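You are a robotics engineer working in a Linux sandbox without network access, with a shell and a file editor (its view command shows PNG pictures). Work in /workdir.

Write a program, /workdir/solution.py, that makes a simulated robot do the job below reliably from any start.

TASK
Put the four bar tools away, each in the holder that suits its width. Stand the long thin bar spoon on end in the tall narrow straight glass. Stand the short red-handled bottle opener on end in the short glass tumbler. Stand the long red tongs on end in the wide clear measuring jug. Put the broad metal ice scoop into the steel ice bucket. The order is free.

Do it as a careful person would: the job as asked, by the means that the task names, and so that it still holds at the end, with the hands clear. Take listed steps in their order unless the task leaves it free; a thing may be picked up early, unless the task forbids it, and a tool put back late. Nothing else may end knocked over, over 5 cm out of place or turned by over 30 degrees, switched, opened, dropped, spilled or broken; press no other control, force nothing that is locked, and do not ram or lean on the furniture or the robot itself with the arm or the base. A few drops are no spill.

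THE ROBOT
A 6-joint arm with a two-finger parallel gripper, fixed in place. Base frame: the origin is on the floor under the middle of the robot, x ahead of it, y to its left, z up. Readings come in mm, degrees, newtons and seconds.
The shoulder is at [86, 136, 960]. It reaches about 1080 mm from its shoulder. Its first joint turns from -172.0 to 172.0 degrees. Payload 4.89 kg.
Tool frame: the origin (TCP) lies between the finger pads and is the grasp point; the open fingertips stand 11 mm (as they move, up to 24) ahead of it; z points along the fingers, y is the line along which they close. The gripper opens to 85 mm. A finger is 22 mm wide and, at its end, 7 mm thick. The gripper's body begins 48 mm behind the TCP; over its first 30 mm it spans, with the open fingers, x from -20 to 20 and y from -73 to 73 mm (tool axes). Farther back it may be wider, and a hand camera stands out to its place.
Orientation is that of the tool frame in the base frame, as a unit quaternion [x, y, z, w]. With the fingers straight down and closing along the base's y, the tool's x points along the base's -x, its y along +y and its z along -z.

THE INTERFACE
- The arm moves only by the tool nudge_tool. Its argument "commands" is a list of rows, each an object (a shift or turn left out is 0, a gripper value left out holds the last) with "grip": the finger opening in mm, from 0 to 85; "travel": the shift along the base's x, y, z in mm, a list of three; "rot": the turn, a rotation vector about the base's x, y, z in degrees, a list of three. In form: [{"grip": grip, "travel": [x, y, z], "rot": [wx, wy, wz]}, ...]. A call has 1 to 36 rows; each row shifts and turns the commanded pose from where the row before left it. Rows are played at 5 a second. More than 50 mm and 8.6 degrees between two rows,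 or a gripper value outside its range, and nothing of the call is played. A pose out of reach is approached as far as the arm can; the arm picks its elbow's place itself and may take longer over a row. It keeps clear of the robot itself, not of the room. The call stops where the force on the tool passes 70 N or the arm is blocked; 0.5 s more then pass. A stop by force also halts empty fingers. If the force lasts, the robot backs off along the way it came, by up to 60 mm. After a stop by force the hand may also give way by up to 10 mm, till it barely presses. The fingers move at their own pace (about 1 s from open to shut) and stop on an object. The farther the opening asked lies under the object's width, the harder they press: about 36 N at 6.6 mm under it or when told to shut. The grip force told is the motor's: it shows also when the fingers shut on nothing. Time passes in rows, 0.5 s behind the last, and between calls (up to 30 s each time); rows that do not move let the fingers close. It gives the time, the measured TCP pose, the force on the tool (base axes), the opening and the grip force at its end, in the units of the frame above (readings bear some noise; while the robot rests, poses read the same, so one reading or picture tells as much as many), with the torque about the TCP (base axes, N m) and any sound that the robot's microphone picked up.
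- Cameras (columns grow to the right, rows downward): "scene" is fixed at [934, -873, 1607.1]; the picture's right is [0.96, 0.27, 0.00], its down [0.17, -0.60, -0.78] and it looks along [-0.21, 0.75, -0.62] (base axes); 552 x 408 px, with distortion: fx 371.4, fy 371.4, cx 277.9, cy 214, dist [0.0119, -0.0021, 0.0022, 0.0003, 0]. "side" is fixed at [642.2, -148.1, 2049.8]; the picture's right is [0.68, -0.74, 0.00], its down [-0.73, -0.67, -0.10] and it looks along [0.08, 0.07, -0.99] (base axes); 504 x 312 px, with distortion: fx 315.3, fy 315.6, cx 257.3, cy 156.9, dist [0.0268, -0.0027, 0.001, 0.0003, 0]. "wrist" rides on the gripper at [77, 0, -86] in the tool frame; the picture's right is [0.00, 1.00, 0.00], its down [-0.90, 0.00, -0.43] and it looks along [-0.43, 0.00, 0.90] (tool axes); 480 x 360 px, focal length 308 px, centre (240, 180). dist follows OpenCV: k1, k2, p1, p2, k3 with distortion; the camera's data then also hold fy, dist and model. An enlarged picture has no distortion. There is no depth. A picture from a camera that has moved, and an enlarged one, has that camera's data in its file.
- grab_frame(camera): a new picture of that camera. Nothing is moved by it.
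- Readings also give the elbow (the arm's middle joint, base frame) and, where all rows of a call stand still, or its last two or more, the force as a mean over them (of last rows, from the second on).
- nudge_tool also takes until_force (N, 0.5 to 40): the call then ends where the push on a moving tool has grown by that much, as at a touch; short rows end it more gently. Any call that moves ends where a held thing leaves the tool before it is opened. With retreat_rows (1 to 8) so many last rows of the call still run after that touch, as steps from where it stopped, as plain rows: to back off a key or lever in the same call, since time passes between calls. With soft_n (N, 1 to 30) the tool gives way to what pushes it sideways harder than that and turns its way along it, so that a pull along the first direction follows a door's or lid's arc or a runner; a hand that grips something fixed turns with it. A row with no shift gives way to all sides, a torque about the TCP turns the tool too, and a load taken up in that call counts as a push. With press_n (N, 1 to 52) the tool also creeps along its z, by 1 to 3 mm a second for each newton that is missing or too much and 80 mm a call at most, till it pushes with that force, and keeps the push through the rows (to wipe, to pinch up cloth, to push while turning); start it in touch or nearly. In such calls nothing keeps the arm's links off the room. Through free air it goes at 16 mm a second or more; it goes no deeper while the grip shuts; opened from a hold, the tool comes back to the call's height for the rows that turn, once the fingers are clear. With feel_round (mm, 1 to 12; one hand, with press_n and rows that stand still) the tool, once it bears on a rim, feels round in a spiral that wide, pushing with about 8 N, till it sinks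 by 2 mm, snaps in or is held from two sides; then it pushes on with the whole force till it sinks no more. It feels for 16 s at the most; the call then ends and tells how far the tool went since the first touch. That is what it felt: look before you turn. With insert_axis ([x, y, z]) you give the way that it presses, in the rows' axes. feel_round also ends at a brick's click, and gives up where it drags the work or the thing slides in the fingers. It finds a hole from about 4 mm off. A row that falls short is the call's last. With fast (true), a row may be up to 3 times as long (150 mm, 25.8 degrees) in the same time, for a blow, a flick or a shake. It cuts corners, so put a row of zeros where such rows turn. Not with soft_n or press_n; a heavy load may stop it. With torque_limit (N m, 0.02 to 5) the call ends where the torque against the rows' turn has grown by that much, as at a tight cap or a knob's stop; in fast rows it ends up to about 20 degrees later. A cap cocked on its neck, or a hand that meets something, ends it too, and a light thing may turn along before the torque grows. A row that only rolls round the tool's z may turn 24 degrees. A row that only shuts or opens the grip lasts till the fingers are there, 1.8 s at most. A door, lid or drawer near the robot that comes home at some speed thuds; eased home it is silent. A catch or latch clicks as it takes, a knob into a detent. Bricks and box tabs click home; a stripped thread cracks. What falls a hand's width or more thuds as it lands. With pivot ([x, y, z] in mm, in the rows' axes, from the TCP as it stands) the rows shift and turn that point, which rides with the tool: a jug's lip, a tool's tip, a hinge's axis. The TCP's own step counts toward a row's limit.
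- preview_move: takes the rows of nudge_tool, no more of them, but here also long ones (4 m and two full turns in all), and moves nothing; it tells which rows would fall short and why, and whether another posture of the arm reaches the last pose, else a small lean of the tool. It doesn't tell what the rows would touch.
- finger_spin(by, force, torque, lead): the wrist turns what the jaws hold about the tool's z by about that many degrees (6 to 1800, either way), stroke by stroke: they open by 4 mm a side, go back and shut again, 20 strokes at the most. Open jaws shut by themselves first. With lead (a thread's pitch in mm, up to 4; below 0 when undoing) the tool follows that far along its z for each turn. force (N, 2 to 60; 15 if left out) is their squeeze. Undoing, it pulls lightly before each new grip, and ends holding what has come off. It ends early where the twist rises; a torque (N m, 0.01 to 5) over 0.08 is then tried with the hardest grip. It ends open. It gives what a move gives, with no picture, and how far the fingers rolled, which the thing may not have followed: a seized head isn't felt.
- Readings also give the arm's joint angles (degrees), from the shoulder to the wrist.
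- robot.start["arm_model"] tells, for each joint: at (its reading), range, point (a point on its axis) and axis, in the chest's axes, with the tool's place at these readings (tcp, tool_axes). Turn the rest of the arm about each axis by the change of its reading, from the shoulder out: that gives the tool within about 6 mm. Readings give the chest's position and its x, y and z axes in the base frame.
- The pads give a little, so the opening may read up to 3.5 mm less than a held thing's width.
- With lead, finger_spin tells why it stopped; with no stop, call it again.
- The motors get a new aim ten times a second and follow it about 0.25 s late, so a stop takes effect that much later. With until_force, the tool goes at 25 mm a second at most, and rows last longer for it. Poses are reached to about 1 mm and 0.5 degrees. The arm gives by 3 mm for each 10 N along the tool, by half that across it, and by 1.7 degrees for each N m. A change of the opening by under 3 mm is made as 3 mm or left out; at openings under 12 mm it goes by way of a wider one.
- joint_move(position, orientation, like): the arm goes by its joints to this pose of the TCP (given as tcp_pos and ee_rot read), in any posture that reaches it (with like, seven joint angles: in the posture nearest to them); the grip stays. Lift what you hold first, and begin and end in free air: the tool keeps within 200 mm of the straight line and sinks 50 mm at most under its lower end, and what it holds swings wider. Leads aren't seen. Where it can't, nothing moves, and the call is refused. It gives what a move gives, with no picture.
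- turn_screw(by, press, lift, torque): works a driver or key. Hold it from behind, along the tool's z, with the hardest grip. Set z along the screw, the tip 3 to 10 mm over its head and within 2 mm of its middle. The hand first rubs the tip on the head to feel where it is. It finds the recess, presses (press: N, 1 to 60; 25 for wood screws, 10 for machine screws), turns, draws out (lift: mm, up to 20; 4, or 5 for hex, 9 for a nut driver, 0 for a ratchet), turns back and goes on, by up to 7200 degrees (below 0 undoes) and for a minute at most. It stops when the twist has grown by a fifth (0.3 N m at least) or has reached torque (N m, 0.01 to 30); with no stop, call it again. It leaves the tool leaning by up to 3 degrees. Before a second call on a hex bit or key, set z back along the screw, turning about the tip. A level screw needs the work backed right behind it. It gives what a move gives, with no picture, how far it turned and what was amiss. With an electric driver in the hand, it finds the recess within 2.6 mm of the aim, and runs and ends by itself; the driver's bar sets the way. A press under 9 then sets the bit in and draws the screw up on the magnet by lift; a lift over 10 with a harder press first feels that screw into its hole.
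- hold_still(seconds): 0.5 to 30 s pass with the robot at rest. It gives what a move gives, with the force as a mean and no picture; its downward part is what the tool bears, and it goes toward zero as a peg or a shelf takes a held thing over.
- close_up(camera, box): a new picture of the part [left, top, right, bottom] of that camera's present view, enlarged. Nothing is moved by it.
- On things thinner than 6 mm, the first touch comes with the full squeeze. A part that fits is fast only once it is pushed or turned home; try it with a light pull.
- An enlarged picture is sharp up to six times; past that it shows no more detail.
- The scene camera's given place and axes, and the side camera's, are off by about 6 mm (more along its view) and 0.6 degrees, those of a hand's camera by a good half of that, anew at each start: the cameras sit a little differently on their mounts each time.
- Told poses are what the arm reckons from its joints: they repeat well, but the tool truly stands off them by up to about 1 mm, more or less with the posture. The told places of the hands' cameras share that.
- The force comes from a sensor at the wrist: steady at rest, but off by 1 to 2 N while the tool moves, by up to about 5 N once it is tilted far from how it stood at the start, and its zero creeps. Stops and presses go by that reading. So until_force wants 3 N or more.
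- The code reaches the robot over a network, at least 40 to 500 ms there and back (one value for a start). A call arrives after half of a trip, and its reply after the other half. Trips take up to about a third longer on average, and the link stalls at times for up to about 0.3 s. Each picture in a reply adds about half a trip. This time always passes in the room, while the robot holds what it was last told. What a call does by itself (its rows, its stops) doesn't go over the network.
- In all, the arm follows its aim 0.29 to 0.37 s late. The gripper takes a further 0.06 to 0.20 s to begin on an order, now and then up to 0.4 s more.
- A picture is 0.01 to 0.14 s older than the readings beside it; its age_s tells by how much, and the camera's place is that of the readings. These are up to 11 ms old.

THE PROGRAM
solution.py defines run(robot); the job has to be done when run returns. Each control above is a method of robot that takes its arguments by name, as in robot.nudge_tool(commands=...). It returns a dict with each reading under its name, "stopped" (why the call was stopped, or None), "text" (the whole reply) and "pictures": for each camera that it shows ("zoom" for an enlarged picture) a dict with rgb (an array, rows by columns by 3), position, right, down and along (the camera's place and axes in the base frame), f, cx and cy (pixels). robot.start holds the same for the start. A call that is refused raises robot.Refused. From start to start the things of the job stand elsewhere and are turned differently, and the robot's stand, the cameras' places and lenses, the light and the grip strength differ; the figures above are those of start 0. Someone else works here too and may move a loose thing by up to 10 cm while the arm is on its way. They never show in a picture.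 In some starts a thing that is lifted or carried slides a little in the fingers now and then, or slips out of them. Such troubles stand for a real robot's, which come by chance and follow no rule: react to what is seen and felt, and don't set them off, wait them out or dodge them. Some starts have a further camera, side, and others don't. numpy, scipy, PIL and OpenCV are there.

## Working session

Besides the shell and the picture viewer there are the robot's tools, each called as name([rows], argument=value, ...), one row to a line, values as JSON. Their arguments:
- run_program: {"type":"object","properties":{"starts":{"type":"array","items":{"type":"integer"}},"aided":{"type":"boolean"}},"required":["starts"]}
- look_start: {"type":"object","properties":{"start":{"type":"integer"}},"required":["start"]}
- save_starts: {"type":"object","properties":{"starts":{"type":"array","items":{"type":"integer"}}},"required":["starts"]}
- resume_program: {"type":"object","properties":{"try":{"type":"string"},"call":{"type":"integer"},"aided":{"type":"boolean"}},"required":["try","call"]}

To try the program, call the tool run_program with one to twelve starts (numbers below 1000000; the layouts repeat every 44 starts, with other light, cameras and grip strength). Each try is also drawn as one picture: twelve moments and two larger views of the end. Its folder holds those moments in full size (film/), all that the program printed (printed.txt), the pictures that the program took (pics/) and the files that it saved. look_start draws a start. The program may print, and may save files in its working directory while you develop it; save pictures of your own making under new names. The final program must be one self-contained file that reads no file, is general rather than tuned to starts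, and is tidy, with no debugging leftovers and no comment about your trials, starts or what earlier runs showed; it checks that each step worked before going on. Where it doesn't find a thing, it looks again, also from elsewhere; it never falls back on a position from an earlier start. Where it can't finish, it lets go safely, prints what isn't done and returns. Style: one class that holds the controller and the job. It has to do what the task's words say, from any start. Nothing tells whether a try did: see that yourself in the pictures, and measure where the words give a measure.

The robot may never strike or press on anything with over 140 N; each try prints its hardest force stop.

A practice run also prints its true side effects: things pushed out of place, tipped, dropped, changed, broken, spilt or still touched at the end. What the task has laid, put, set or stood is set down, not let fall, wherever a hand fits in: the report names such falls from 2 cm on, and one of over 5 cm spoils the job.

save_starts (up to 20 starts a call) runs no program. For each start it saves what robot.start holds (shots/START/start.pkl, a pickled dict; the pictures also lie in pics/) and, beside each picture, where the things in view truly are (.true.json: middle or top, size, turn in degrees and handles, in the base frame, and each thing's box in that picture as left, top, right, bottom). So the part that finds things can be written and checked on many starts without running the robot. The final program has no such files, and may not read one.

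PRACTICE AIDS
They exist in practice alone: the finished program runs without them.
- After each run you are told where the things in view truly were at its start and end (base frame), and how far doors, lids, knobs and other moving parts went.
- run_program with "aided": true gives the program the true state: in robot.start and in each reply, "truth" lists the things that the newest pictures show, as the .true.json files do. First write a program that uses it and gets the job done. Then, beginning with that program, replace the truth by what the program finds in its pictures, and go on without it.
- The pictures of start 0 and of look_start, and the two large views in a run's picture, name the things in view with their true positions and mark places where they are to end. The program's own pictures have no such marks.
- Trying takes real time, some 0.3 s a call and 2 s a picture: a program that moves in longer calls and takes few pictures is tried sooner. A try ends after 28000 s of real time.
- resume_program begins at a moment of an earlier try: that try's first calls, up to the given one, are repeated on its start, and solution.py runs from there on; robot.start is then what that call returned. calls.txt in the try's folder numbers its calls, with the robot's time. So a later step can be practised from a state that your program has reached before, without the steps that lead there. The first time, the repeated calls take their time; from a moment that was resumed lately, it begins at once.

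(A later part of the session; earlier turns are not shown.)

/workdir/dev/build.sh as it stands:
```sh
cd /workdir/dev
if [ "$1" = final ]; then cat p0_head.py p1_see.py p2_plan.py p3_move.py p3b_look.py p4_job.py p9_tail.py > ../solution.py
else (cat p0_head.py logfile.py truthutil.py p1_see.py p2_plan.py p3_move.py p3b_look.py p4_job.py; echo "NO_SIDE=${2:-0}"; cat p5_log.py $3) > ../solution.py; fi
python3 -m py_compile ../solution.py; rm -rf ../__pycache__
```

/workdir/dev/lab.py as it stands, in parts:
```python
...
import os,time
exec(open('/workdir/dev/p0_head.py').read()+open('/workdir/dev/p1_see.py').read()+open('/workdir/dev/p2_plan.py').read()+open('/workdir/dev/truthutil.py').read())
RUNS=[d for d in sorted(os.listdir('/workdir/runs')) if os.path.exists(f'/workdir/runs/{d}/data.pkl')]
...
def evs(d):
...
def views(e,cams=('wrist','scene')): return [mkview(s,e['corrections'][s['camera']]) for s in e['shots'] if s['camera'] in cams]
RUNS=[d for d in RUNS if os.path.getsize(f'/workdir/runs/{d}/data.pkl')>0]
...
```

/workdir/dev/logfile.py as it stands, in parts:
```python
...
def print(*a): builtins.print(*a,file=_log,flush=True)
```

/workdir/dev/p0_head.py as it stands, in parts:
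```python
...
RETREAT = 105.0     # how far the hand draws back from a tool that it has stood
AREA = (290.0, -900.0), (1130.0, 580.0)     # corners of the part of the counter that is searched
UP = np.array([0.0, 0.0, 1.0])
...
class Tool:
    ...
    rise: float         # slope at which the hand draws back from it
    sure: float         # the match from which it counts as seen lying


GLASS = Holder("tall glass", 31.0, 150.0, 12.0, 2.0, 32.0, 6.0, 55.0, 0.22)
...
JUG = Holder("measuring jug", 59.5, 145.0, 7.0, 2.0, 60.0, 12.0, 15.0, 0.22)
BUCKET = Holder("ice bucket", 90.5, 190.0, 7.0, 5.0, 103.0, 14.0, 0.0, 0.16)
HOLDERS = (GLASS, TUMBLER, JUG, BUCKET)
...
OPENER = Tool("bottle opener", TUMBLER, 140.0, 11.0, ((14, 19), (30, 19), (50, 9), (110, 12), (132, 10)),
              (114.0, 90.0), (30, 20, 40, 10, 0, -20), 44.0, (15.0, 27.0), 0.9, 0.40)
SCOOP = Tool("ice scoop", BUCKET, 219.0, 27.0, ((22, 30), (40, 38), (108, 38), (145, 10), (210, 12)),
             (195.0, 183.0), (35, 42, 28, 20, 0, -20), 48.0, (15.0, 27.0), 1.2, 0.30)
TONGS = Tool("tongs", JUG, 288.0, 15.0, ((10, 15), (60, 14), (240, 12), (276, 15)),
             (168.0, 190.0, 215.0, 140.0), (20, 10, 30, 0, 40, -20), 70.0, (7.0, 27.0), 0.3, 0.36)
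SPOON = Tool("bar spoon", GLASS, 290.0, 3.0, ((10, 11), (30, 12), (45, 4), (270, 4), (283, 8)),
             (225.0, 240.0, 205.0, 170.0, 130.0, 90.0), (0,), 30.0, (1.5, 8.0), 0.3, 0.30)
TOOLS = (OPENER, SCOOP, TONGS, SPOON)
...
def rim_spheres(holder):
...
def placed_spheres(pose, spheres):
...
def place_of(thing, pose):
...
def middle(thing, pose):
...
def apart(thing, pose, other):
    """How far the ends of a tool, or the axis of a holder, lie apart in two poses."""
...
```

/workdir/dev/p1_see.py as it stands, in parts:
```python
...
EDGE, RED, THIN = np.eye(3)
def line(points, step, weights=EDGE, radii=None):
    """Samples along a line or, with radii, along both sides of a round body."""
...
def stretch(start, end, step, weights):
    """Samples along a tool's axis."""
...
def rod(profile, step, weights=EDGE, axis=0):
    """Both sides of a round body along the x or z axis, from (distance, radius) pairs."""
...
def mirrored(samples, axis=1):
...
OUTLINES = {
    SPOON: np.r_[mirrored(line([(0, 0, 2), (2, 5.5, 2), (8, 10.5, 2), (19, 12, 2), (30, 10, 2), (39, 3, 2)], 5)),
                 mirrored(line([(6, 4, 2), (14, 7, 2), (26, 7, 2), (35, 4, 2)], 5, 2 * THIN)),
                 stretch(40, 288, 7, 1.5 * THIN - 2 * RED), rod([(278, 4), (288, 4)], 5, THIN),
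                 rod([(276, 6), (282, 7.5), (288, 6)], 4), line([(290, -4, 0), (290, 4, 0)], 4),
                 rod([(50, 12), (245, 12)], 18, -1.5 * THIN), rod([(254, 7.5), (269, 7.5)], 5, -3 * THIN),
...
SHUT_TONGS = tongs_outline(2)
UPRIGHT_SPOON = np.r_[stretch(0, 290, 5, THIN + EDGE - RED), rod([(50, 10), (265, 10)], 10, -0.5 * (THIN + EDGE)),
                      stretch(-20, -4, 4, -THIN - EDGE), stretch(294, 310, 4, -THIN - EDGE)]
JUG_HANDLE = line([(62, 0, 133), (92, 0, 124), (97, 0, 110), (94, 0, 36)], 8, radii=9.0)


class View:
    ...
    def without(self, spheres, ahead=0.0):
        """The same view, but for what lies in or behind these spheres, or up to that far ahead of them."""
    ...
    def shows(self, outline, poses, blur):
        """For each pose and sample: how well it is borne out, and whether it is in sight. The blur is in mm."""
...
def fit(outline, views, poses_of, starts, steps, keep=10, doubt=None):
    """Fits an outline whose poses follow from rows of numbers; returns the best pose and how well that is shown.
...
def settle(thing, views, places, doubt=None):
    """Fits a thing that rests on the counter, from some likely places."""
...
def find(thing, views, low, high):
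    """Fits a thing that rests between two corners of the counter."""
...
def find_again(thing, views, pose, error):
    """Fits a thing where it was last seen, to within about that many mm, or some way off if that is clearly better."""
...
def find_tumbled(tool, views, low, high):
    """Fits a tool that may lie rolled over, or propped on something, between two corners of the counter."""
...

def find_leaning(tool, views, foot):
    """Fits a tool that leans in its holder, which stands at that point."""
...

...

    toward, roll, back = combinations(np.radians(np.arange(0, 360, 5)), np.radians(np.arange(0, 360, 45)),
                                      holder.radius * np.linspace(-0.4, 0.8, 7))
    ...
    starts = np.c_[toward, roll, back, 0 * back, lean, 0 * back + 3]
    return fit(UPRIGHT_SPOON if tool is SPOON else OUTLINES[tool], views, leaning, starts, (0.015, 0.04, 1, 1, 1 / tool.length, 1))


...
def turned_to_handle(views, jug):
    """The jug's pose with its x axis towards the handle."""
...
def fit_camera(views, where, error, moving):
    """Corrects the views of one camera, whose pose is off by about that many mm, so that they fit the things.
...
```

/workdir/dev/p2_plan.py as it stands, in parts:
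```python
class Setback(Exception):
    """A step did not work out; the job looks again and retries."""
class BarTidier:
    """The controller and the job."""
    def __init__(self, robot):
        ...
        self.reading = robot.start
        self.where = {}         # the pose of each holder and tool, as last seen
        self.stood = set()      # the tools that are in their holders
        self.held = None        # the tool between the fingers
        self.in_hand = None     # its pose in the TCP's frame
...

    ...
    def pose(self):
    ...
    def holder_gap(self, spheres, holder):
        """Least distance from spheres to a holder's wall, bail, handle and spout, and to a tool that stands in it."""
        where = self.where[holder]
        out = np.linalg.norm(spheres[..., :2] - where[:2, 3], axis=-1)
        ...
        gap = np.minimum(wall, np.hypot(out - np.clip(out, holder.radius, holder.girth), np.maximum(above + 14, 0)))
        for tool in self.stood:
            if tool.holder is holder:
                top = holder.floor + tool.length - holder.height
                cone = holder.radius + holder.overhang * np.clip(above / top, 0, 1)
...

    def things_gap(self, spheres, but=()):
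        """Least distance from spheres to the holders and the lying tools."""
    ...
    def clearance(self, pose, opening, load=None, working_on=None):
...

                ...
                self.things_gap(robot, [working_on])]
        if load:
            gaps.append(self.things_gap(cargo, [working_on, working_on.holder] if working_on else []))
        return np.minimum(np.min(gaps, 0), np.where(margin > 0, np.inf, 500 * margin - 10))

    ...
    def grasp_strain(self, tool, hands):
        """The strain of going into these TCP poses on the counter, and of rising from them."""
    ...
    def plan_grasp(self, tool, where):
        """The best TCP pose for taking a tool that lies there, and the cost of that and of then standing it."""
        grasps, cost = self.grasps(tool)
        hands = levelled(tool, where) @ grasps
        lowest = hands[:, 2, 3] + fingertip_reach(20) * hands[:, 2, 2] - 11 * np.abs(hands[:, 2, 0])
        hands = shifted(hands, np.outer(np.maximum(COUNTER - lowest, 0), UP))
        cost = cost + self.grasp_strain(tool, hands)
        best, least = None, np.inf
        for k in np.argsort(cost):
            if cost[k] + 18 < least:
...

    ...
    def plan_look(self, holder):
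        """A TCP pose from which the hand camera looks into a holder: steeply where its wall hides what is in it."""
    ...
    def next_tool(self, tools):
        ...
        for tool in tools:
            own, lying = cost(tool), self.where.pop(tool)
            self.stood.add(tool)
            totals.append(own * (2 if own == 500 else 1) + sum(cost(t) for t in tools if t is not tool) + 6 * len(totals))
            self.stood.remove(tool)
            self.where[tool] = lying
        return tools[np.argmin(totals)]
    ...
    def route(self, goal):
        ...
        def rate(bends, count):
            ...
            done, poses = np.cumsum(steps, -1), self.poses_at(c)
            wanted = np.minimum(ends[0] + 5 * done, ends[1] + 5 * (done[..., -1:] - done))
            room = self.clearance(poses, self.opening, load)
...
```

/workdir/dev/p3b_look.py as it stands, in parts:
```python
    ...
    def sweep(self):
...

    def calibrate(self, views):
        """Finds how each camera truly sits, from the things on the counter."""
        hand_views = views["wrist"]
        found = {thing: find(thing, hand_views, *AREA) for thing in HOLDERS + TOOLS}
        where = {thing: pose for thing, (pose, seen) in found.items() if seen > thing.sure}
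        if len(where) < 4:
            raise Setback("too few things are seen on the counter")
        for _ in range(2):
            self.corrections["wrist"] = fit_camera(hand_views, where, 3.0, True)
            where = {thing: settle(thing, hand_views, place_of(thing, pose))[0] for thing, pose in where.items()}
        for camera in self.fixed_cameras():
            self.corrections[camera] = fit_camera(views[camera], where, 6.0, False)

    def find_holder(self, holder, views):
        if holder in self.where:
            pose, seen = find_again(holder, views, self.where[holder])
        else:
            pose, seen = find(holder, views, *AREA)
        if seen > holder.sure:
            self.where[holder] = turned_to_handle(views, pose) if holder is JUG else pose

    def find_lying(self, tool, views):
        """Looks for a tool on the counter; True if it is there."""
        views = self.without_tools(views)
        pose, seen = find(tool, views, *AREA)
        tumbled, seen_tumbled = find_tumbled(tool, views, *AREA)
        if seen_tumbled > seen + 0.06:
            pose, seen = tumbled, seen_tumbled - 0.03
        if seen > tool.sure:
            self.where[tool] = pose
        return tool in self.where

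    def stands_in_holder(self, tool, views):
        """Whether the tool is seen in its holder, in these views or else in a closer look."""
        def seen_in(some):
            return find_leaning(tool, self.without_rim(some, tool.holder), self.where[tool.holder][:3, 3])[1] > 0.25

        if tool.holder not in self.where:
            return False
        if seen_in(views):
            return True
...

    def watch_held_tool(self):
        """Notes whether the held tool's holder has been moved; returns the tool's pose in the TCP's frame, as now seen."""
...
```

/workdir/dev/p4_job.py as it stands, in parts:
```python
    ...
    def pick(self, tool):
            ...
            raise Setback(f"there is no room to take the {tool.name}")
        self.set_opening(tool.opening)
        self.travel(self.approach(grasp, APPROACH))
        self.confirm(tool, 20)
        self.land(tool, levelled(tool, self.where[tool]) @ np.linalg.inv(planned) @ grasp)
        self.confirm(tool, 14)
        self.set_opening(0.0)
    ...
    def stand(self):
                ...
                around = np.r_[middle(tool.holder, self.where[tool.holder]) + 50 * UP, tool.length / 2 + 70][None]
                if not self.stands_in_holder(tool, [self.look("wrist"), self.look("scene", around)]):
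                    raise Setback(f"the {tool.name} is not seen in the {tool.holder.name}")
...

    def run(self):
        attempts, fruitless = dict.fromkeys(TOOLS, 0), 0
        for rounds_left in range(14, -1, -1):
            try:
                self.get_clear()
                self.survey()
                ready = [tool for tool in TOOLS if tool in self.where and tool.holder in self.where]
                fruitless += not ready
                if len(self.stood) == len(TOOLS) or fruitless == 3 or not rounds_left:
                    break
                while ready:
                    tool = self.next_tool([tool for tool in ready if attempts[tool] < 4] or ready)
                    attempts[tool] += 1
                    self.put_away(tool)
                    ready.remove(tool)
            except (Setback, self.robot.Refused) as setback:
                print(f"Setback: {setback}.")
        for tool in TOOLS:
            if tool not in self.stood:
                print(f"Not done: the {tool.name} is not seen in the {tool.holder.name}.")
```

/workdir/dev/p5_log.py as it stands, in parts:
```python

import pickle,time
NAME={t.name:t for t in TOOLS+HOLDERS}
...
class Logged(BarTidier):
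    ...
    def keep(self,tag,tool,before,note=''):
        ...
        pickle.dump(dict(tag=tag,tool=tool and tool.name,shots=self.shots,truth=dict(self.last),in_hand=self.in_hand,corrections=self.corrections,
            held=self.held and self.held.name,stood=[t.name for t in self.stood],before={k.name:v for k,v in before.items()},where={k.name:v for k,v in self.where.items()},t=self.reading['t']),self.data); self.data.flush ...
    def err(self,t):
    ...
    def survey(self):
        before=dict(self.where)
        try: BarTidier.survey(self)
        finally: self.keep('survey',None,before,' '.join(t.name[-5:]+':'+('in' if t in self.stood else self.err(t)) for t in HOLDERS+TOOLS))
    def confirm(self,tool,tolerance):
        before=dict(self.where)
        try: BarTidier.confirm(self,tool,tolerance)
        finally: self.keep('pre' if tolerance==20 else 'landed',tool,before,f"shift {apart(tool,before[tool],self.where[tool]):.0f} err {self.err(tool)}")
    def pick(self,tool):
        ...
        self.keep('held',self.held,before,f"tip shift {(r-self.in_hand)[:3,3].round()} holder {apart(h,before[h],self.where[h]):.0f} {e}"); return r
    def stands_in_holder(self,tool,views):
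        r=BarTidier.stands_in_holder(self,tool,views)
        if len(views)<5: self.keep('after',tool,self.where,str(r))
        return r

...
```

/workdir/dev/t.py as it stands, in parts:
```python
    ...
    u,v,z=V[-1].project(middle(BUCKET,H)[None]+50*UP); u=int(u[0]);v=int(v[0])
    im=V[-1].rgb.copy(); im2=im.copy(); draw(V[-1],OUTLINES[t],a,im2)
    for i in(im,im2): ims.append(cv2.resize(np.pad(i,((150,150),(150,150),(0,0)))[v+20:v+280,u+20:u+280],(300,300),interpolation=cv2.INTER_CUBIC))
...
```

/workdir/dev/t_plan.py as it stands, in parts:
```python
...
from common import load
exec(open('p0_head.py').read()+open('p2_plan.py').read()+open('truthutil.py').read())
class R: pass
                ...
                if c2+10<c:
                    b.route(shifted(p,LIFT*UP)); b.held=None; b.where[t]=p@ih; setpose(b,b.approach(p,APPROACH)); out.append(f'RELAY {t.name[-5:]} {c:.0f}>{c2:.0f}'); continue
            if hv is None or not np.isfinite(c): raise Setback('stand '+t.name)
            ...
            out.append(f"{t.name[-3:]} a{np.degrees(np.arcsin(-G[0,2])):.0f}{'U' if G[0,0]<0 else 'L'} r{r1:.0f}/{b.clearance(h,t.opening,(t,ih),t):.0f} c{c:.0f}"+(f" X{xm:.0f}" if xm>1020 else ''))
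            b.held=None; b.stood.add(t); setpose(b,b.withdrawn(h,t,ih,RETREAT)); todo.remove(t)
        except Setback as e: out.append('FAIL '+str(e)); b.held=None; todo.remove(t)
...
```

View /workdir/view/a.png

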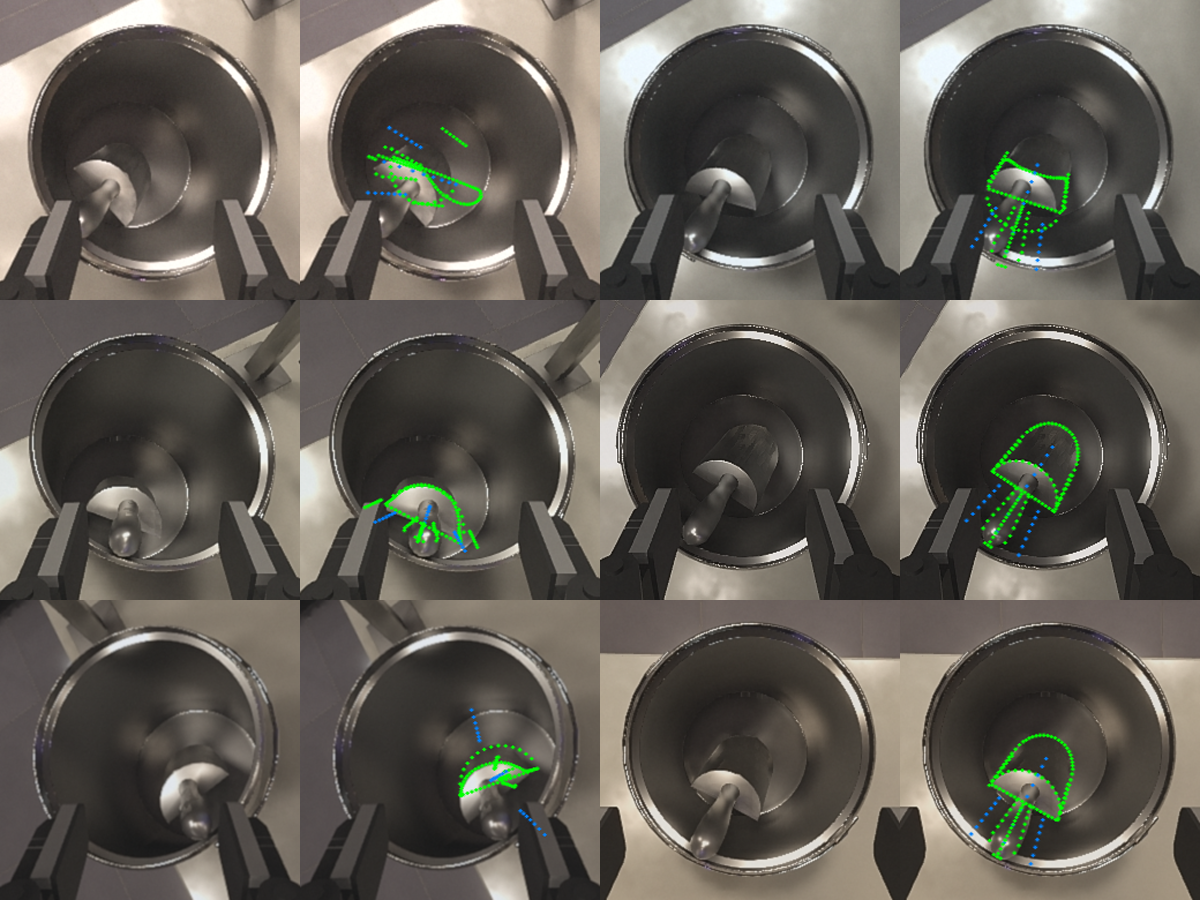

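```bash
cd /workdir/dev; python3 - <<'EOF'
import re
s=open('p1_see.py').read()
s=s.replace('''UPRIGHT_SPOON = np.r_[stretch(0, 290, 5, THIN + EDGE - RED), rod([(50, 10), (265, 10)], 10, -0.5 * (THIN + EDGE)),
                      stretch(-20, -4, 4, -THIN - EDGE), stretch(294, 310, 4, -THIN - EDGE)]
''','''UPRIGHT_SPOON = np.r_[stretch(0, 290, 5, THIN + EDGE - RED), rod([(50, 10), (265, 10)], 10, -0.5 * (THIN + EDGE)),
                      stretch(-20, -4, 4, -THIN - EDGE), stretch(294, 310, 4, -THIN - EDGE)]
SCOOP_BACK = np.r_[mirrored(line([(129, 0, 5), (129, 36, 5), (129, 35, -2), (129, 27, -16), (129, 13, -25),
                                  (129, 0, -27)], 4)), rod([(140, 7), (147, 7), (200, 11), (212, 9.5)], 14)]
''')
s=s.replace('''    return fit(UPRIGHT_SPOON if tool is SPOON else OUTLINES[tool], views, leaning, starts, (0.015, 0.04, 1, 1, 1 / tool.length, 1))
''','''    outline = {SPOON: UPRIGHT_SPOON, SCOOP: SCOOP_BACK}.get(tool, OUTLINES[tool])
    return fit(outline, views, leaning, starts, (0.015, 0.04, 1, 1, 1 / tool.length, 1), 20)
''')
s=s.replace("np.radians(np.arange(0, 360, 5)), np.radians(np.arange(0, 360, 45)),","np.radians(np.arange(0, 360, 5)), np.radians(np.arange(0, 360, 20)),")
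open('p1_see.py','w').write(s)
EOF
sed -i 's/draw(V\[-1\],OUTLINES\[t\]/draw(V[-1],SCOOP_BACK/' t.py; cat >> t.py <<'EOF'
for d in RUNS:
    E=evs(d); e=E[0]; t=SCOOP
    V=views(e,('wrist',)); H,_=settle(t.holder,V,place_of(t.holder,true_pose(t.holder,e['truth'][t.holder.name]))); rim=placed_spheres(H,rim_spheres(t.holder))
    c=middle(BUCKET,H); V=[v for v in V if v.shows(OUTLINES[BUCKET],H[None],4.)[1].mean()>.8]
    V.sort(key=lambda v:np.linalg.norm((v.pose[:3,3]-c)[:2]))
    print(d[2:],' '.join(f'{find_leaning(t,[v.without(rim,400)],H[:3,3])[1]:.2f}' for v in V[:2]),end='; ')
EOF
time python3 t.py
```

```text
011_start12 0.37761183637092377 9.121145277064992
012_start20 0.45662683461405784 9.842609267877236
012_start14 0.4118524376910868 17.16691281656884
012_start7 0.44070622827574035 11.24756039104677
012_start19 0.43148614212881287 10.526742851033092
012_start8 0.3671275217829191 5.962643112837369
8_start10 0.24 0.19; 8_start23 0.29 0.21; 9_start1 0.40 0.25; 9_start11 0.30 0.24; 9_start12 0.24 0.20; 9_start13 0.24 0.26; 9_start15 0.29 0.25; 9_start18 0.25 0.21; 9_start2 0.25 0.30; 9_start3 0.29 0.22; 9_start4 0.28 0.21; 9_start6 0.22 0.26; 9_start7 0.28 0.21; 9_start9 0.31 0.26; 1_start12 0.25 0.22; 2_start14 0.21 0.21; 2_start16 0.25 0.22; 2_start19 0.22 0.19; 2_start20 0.35 0.27; 2_start21 0.35 0.23; 2_start7 0.33 0.22; 2_start8 0.32 0.31; 
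real	0m19.237s
user	0m21.702s
sys	0m0.673s
```

View /workdir/view/a.png

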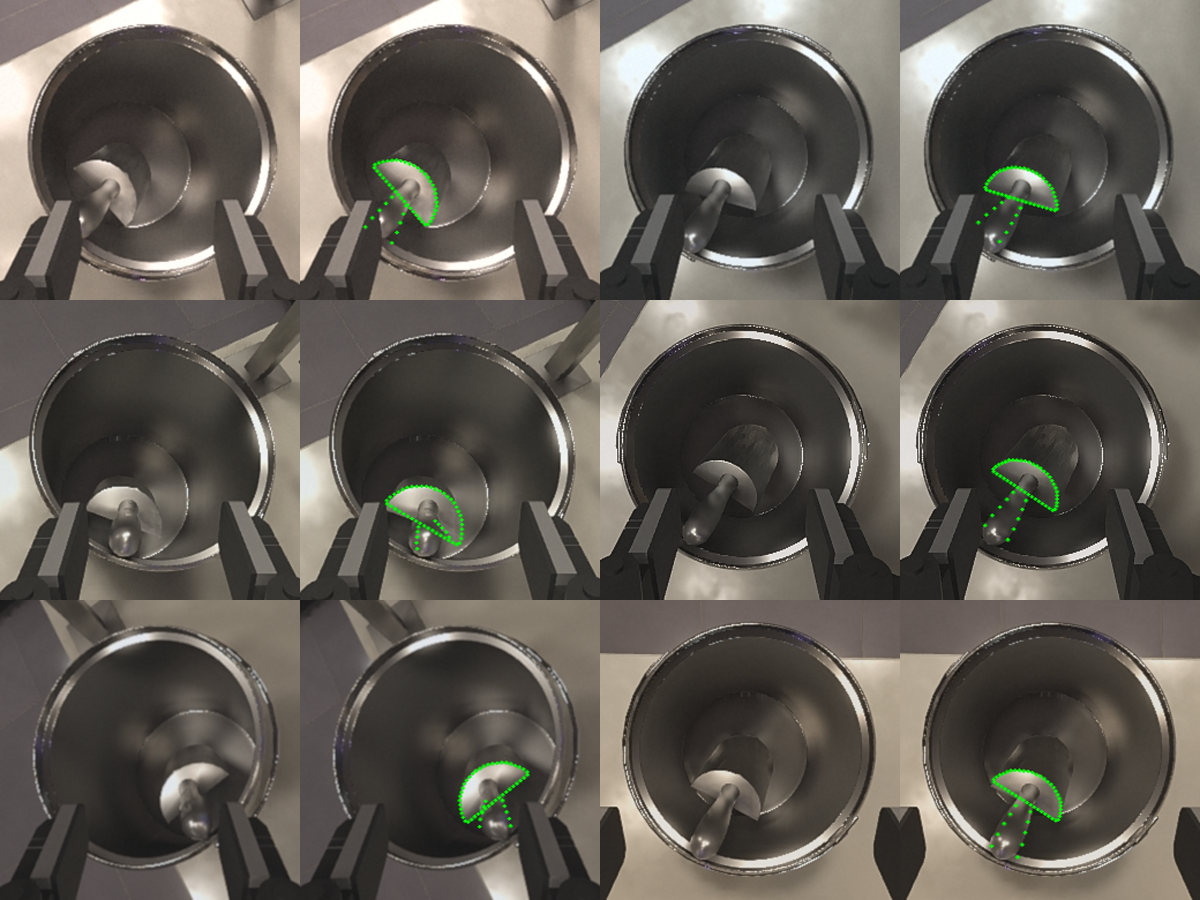

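```bash
cd /workdir/dev; python3 - <<'EOF'
s=open('p1_see.py').read()
s=s.replace('''(129, 0, -27)], 4)), rod([(140, 7), (147, 7), (200, 11), (212, 9.5)], 14)]
''','''(129, 0, -27)], 4)), rod([(140, 7), (147, 7), (200, 11), (212, 9.5)], 14),
                   mirrored(line([(129, 13, -1), (129, 28, -1), (129, 21, -13), (129, 0, -20)], 5, THIN - RED))]
''')
open('p1_see.py','w').write(s)
EOF
time python3 t.py
```

```text
011_start12 0.40534786194944794 4.70214099696085
012_start20 0.46321977983457807 6.261399190850561
012_start14 0.40616868533803635 12.89590428037372
012_start7 0.4524404914547626 11.280179218321818
012_start19 0.45140698535999063 8.44036613353269
012_start8 0.40273730886163617 6.470881745437412
8_start10 0.30 0.19; 8_start23 0.33 0.24; 9_start1 0.36 0.21; 9_start11 0.41 0.24; 9_start12 0.18 0.19; 9_start13 0.30 0.24; 9_start15 0.29 0.24; 9_start18 0.20 0.20; 9_start2 0.30 0.32; 9_start3 0.39 0.34; 9_start4 0.28 0.20; 9_start6 0.26 0.29; 9_start7 0.39 0.37; 9_start9 0.37 0.31; 1_start12 0.20 0.17; 2_start14 0.22 0.18; 2_start16 0.30 0.23; 2_start19 0.25 0.21; 2_start20 0.38 0.28; 2_start21 0.41 0.24; 2_start7 0.40 0.35; 2_start8 0.34 0.28; 
real	0m19.758s
user	0m22.791s
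sys	0m0.440s
```

```bash
cd /workdir/dev; python3 - <<'EOF'
def sub(path, pairs):
    s=open(path).read()
    for a,b in pairs:
        assert s.count(a)==1,(path,a,s.count(a))
        s=s.replace(a,b)
    open(path,'w').write(s)

sub('p0_head.py',[
('''    sure: float         # the match from which it counts as seen lying
''','''    sure: float         # the match from which it counts as seen lying
    sure_stood: float   # the match from which it counts as seen in its holder
'''),
("(15.0, 27.0), 0.9, 0.40)","(15.0, 27.0), 0.9, 0.40, 0.27)"),
("(15.0, 27.0), 1.2, 0.30)","(15.0, 27.0), 1.2, 0.30, 0.32)"),
("(7.0, 27.0), 0.3, 0.36)","(7.0, 27.0), 0.3, 0.36, 0.27)"),
("(1.5, 8.0), 0.3, 0.30)","(1.5, 8.0), 0.3, 0.30, 0.22)"),
('''AREA = (290.0''','''SAG = 0.17          # the slope by which a carried tool may come to hang down between the fingers
AREA = (290.0'''),
])

sub('p2_plan.py',[
('''        self.where = {}         # the pose of each holder and tool, as last seen
        self.stood = set()      # the tools that are in their holders
''','''        self.where = {}         # the pose of each holder and of each lying tool, as last seen
        self.attempts = dict.fromkeys(TOOLS, 0)
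'''),
('''        """Least distance from spheres to a holder's wall, bail, handle and spout, and to a tool that stands in it."""
''','''        """Least distance from spheres to a holder's wall, bail, handle and spout, and to a tool that may stand in it."""
'''),
('''        for tool in self.stood:
            if tool.holder is holder:
''','''        for tool in TOOLS:
            if tool.holder is holder and tool not in self.where and tool is not self.held:
'''),
('''        if load:
            gaps.append(self.things_gap(cargo, [working_on, working_on.holder] if working_on else []))
''','''        if working_on:
            gaps += [self.things_gap(cargo, [working_on, working_on.holder])] if load else []
        elif load:
            lever = np.linalg.norm(cargo[..., :2] - pose[..., None, :2, 3], axis=-1, keepdims=True)
            gaps.append(self.things_gap(np.concatenate([cargo, cargo - SAG * lever * np.r_[UP, 0]], -2)))
'''),
('''        cost = cost + self.grasp_strain(tool, hands)
        best, least = None, np.inf
''','''        whim = self.random.uniform(0, 6 * max(self.attempts[tool] - 2, 0), len(cost))
        cost = cost + whim + self.grasp_strain(tool, hands)
        best, least = None, np.inf
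'''),
('''        """The best TCP pose for taking a tool that lies there, and the cost of that and of then standing it."""
''','''        """The best TCP pose for taking a tool that lies there, and the cost of that and of then standing it.

        After several attempts at a tool, other grasps get a chance too.
        """
'''),
('''            own, lying = cost(tool), self.where.pop(tool)
            self.stood.add(tool)
''','''            own, lying = cost(tool), self.where.pop(tool)
'''),
('''            self.stood.remove(tool)
''',''),
("wanted = np.minimum(ends[0] + 5 * done, ends[1] + 5 * (done[..., -1:] - done))","wanted = np.minimum(ends[0] + 8 * done, ends[1] + 8 * (done[..., -1:] - done))"),
])

s=open('p3b_look.py').read()
a=s.index('    def calibrate(self, views):'); b=s.index('    def watch_held_tool(self):')
s=s[:a]+'''    def calibrate(self, views):
        """Finds how each camera truly sits, from the things on the counter."""
        hand_views = views["wrist"]
        found = {thing: find(thing, hand_views, *AREA) for thing in HOLDERS + TOOLS}
        where = {thing: pose for thing, (pose, seen) in found.items() if seen > thing.sure}
        if len(where) < 4:
            raise Setback("too few things are seen on the counter")
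        for _ in range(2):
            self.corrections["wrist"] = fit_camera(hand_views, where, 3.0, True)
            where = {thing: settle(thing, hand_views, place_of(thing, pose))[0] for thing, pose in where.items()}
        for camera in self.fixed_cameras():
            self.corrections[camera] = fit_camera(views[camera], where, 6.0, False)

    def find_holder(self, holder, views):
        pose, seen = find_again(holder, views, self.where[holder], 6) if holder in self.where else (None, 0)
        if seen < holder.sure:
            pose, seen = find(holder, views, *AREA)
        if seen > holder.sure:
            self.where[holder] = turned_to_handle(views, pose) if holder is JUG else pose

    def sign_of_standing(self, tool, views):
        """By how much the tool's match in its holder passes the mark: in these views, or else in a closer look."""
        def sign_in(some):
            foot = self.where[tool.holder][:3, 3]
            return find_leaning(tool, self.without_rim(some, tool.holder), foot)[1] - tool.sure_stood

        if tool.holder not in self.where:
            return -np.inf
        sign = -np.inf if tool.holder is BUCKET else sign_in(views)
        if sign < 0:
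            self.travel(self.plan_look(tool.holder))
            sign = sign_in([self.look("wrist")])
        return sign

    def find_tool(self, tool, views):
        """Notes where a tool lies, if it does; True if it is seen in its holder instead."""
        pose, seen = find_lying(tool, self.without_tools(views), *AREA)
        sign = seen - tool.sure
        if sign < 0.1 and self.sign_of_standing(tool, views) > max(sign - 0.08, 0):
            return True
        if sign > 0:
            self.where[tool] = pose
        return False

    def survey(self):
        """Looks over the whole counter and notes where things are; returns the tools that stand in their holders."""
        views = self.sweep()
        if not self.corrections:
            self.calibrate(views)
        for holder in HOLDERS:
            self.find_holder(holder, views["wrist"])
        self.where = {holder: self.where[holder] for holder in HOLDERS if holder in self.where}
        return [tool for tool in (TONGS, SCOOP, OPENER, SPOON) if self.find_tool(tool, views["wrist"])]

    def confirm(self, tool, error):
        """Looks from close by at a tool that is known to about that many mm; it is a setback if it is not there."""
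        was = self.where[tool]
        views = [self.look("wrist"), self.look("scene", np.r_[middle(tool, was), tool.length / 2 + 110][None])]
        self.where[tool], seen = find_again(tool, self.without_tools(views, tool), was, error)
        if seen < 0.08 or apart(tool, was, self.where[tool]) > error + 10:
            raise Setback(f"the {tool.name} is not where it was seen")

'''+s[b:]
s=s.replace("pose, seen = find_again(holder, views, self.where[holder])\n        if seen > holder.sure and","pose, seen = find_again(holder, views, self.where[holder], 6)\n        if seen > holder.sure and")
open('p3b_look.py','w').write(s)

sub('p1_see.py',[
('''def find_leaning(tool, views, foot):''','''def find_lying(tool, views, low, high):
    """Fits a tool that lies between two corners of the counter: flat, unless it fits clearly better otherwise."""
    flat, tumbled = find(tool, views, low, high), find_tumbled(tool, views, low, high)
    return (tumbled[0], tumbled[1] - 0.03) if tumbled[1] > flat[1] + 0.06 else flat


def find_leaning(tool, views, foot):'''),
])

sub('p4_job.py',[
("self.confirm(tool, 20)","self.confirm(tool, 10)"),
("self.confirm(tool, 14)","self.confirm(tool, 5)"),
('''                if not self.stands_in_holder(tool, [self.look("wrist"), self.look("scene", around)]):''',
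 '''                if self.sign_of_standing(tool, [self.look("wrist"), self.look("scene", around)]) < 0:'''),
('''        self.stood.add(tool)
        self.set_opening(tool.opening)
''','''        self.set_opening(tool.opening)
'''),
])
s=open('p4_job.py').read()
a=s.index('    def run(self):')
s=s[:a]+'''    def run(self):
        done, fruitless = [], 0
        for rounds_left in range(14, -1, -1):
            try:
                self.get_clear()
                done = self.survey()
                ready = [tool for tool in TOOLS if tool in self.where and tool.holder in self.where]
                fruitless += not ready
                if len(done) == len(TOOLS) or fruitless == 3 or not rounds_left:
                    break
                while ready:
                    tool = self.next_tool([tool for tool in ready if self.attempts[tool] < 4] or ready)
                    self.attempts[tool] += 1
                    self.put_away(tool)
                    ready.remove(tool)
            except (Setback, self.robot.Refused) as setback:
                print(f"Setback: {setback}.")
        for tool in TOOLS:
            if tool not in done:
                print(f"Not done: the {tool.name} is not seen in the {tool.holder.name}.")
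'''
open('p4_job.py','w').write(s)

sub('p5_log.py',[
("stood=[t.name for t in self.stood],",""),
('''        before=dict(self.where)
        try: BarTidier.survey(self)
        finally: self.keep('survey',None,before,' '.join(t.name[-5:]+':'+('in' if t in self.stood else self.err(t)) for t in HOLDERS+TOOLS))
''','''        before=dict(self.where); done=[]
        try: done=BarTidier.survey(self)
        finally: self.keep('survey',None,before,' '.join(t.name[-5:]+':'+('in' if t in done else self.err(t)) for t in HOLDERS+TOOLS)+f' mem{resource.getrusage(resource.RUSAGE_SELF).ru_maxrss//1024} cpu{time.process_time():.0f}')
        if not before and EMPTY:
            for t in TOOLS:
                self.travel(self.plan_look(t.holder)); find_leaning(t,self.without_rim([self.look('wrist')],t.holder),self.where[t.holder][:3,3]); self.keep('empty',t,self.where)
        return done
'''),
("import pickle,time","import pickle,time,resource\nEMPTY=1"),
("'pre' if tolerance==20","'pre' if tolerance==10"),
('''    def stands_in_holder(self,tool,views):
        r=BarTidier.stands_in_holder(self,tool,views)
        if len(views)<5: self.keep('after',tool,self.where,str(r))
''','''    def sign_of_standing(self,tool,views):
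        r=BarTidier.sign_of_standing(self,tool,views)
        if len(views)<5: self.keep('after',tool,self.where,f'{r:.2f}')
'''),
])
sub('t_plan.py',[("b.held=None; b.stood.add(t);","b.held=None;")])
EOF
grep -n stood p[0-4]*.py; sh build.sh dev; time sh two.sh t_plan.py | cut -c1-170
```

```text
p0_head.py:17:RETREAT = 105.0     # how far the hand draws back from a tool that it has stood
p0_head.py:53:    sure_stood: float   # the match from which it counts as seen in its holder
p2_plan.py:160:        """The pose to which the hand draws back from a tool that it has stood: sideways off it, and upward."""
p3b_look.py:68:            return find_leaning(tool, self.without_rim(some, tool.holder), foot)[1] - tool.sure_stood
0 ner a30U r34/17 c23|oop a42U r30/16 c25|ngs a20U r42/32 c16|oon a0U r35/32 c25 11s
2 ner a30L r34/14 c70 X1020|oop a42L r25/30 c21|ngs a20U r42/33 c16|oon a0U r35/33 c20 12s
4 ner a30L r34/19 c20|oop a35L r33/9 c49|ngs a20U r42/29 c18|oon a0U r35/27 c19 6s
6 ner a0U r7/15 c34|oop a42U r30/16 c40|ngs a20U r42/30 c17|oon a0U r35/33 c19 8s
8 ner a30L r8/10 c62|oop a42L r25/30 c20|ngs a20U r42/33 c17|oon a0U r35/39 c19 11s
10 ner a30U r34/19 c23|RELAY scoop inf>40|oop a42U r30/16 c25|ngs a10U r19/36 c28|oon a0U r35/42 c18 11s
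12 ner a30U r34/17 c23|oop a42U r30/16 c25|ngs a20U r42/33 c16|oon a0U r35/33 c28 7s
14 ner a30U r33/17 c23|oop a35U r33/12 c33|ngs a30L r39/47 c23|oon a0U r35/27 c19 6s
16 ner a30U r34/17 c31|oop a28L r15/13 c32|ngs a20U r42/32 c17|oon a0U r35/43 c19 10s
18 RELAY pener 80>33|ner a30U r34/19 c21|oop a42U r30/16 c41|ngs a10L r43/30 c20|oon a0U r35/38 c19 8s
20 ner a30L r34/19 c21|oop a42U r30/16 c25|ngs a10L r43/27 c23|oon a0U r35/21 c30 7s
22 oop a42U r30/16 c25|ngs a30U r39/34 c15|ner a20U r28/19 c24|oon a0U r35/22 c25 11s
24 ner a30U r34/19 c23|oop a42L r14/30 c21|ngs a20U r42/31 c21|oon a0U r35/38 c19 9s
26 ner a0U r7/15 c33|oop a42U r30/16 c25|ngs a20U r42/33 c16|oon a0U r35/36 c24 5s
28 oop a42U r30/16 c40|ner a30L r34/19 c21|ngs a20U r42/33 c16|oon a0U r35/21 c41 5s
30 ner a30L r34/19 c20|oop a42U r28/16 c40|ngs a20L r42/36 c18|oon a0U r35/31 c19 8s
32 ner a30U r12/11 c72|RELAY scoop 103>40|oop a42U r30/16 c25|ngs a20U r42/33 c17|oon a0U r35/36 c21 5s
34 ner a30L r34/19 c21|oop a42U r30/16 c32|ngs a20U r42/32 c18|oon a0U r35/22 c28 6s
36 ner a30U r34/22 c25|oop a42U r30/16 c25|ngs a20U r42/33 c17|oon a0U r35/36 c20 5s
38 ner a30U r29/17 c23|oop a42U r30/16 c40|ngs a20L r42/30 c21|oon a0U r35/36 c20 8s
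40 ner a30L r34/19 c23|RELAY scoop inf>49|oop a42U r30/16 c34|ngs a20U r42/33 c16|oon a0U r35/25 c27 8s
42 ner a30U r34/19 c23|RELAY scoop inf>55|oop a42U r30/16 c40|ngs a30L r39/32 c19|oon a0U r35/37 c18 6s
1 ner a30U r34/17 c23|oop a42U r27/16 c25|ngs a20U r42/31 c18|oon a0U r35/41 c18 9s
3 RELAY pener 74>44|ner a30U r34/17 c31|oop a42U r30/16 c25|ngs a20U r42/33 c16|oon a0U r35/45 c18 16s
5 ner a30U r28/17 c23|oop a42U r30/16 c40|ngs a20L r16/36 c18|oon a0U r35/30 c21 9s
7 oop a42U r30/16 c25|ngs a10L r43/30 c22|oon a0U r35/23 c49|ner a30L r34/17 c23 12s
9 ner a30U r34/19 c23|ngs a20U r42/33 c16|oop a42U r30/16 c25|oon a0U r35/26 c34 12s
11 ner a10U r9/14 c60|oop a42U r30/16 c25|ngs a20U r42/30 c17|oon a0U r35/34 c20 8s
13 ner a30U r34/16 c37|oop a42U r30/16 c25|ngs a20U r42/33 c16|oon a0U r35/44 c18 11s
15 ner a40U r30/16 c45|oop a42L r25/13 c33|ngs a10L r43/30 c19|oon a0U r35/34 c20 8s
17 ner a30U r34/17 c23|oop a42U r30/16 c42|ngs a20U r42/36 c18|oon a0U r35/24 c22 8s
19 ner a30L r20/19 c21|oop a42U r30/16 c43|ngs a20L r42/36 c18|oon a-0L r33/16 c28 7s
21 ner a30U r34/17 c23|RELAY scoop 94>38|oop a35L r33/21 c25|ngs a20U r42/33 c16|oon a0U r35/32 c30 X1023 7s
23 ner a30L r34/17 c23|oop a42L r25/26 c23|ngs a20U r42/31 c17|RELAY spoon inf>40|oon a0U r35/24 c28 7s
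25 ner a30U r34/19 c22|oop a35U r33/12 c58 X1057|ngs a10L r43/30 c25|oon a0U r35/23 c25 6s
27 ner a30U r28/17 c31|oop a42L r25/30 c20|ngs a20U r42/30 c17|oon a0U r35/32 c20 8s
29 ner a30L r34/19 c24|oop a28L r35/18 c25|ngs a20U r42/32 c16|oon a0U r35/32 c18 5s
31 ner a-0L r36/17 c29|oop a42U r30/16 c35|ngs a20U r42/33 c16|oon a0U r35/17 c30 6s
33 oop a42U r27/16 c25|ner a30L r34/19 c23|ngs a20L r42/27 c22|oon a0U r35/26 c27 5s
35 ner a30U r17/17 c24|oop a42U r30/16 c25|ngs a10L r43/30 c22|oon a0U r27/28 c31 8s
37 ner a30L r34/17 c41|oop a35L r33/21 c26|ngs a20U r42/33 c17|oon a0U r35/34 c20 7s
39 ner a30U r17/19 c23|oop a35L r33/21 c25|ngs a20U r42/28 c17|oon a0U r35/32 c17 5s
41 ner a30U r34/13 c35|oop a42U r30/16 c25|ngs a20U r42/31 c17|oon a0U r35/32 c18 6s
43 ner a10U r19/18 c25|oop a42U r30/16 c25|ngs a20U r42/33 c16|oon a0U r35/20 c39 9s
real	4m30.866s
user	8m40.159s
sys	0m8.095s
```

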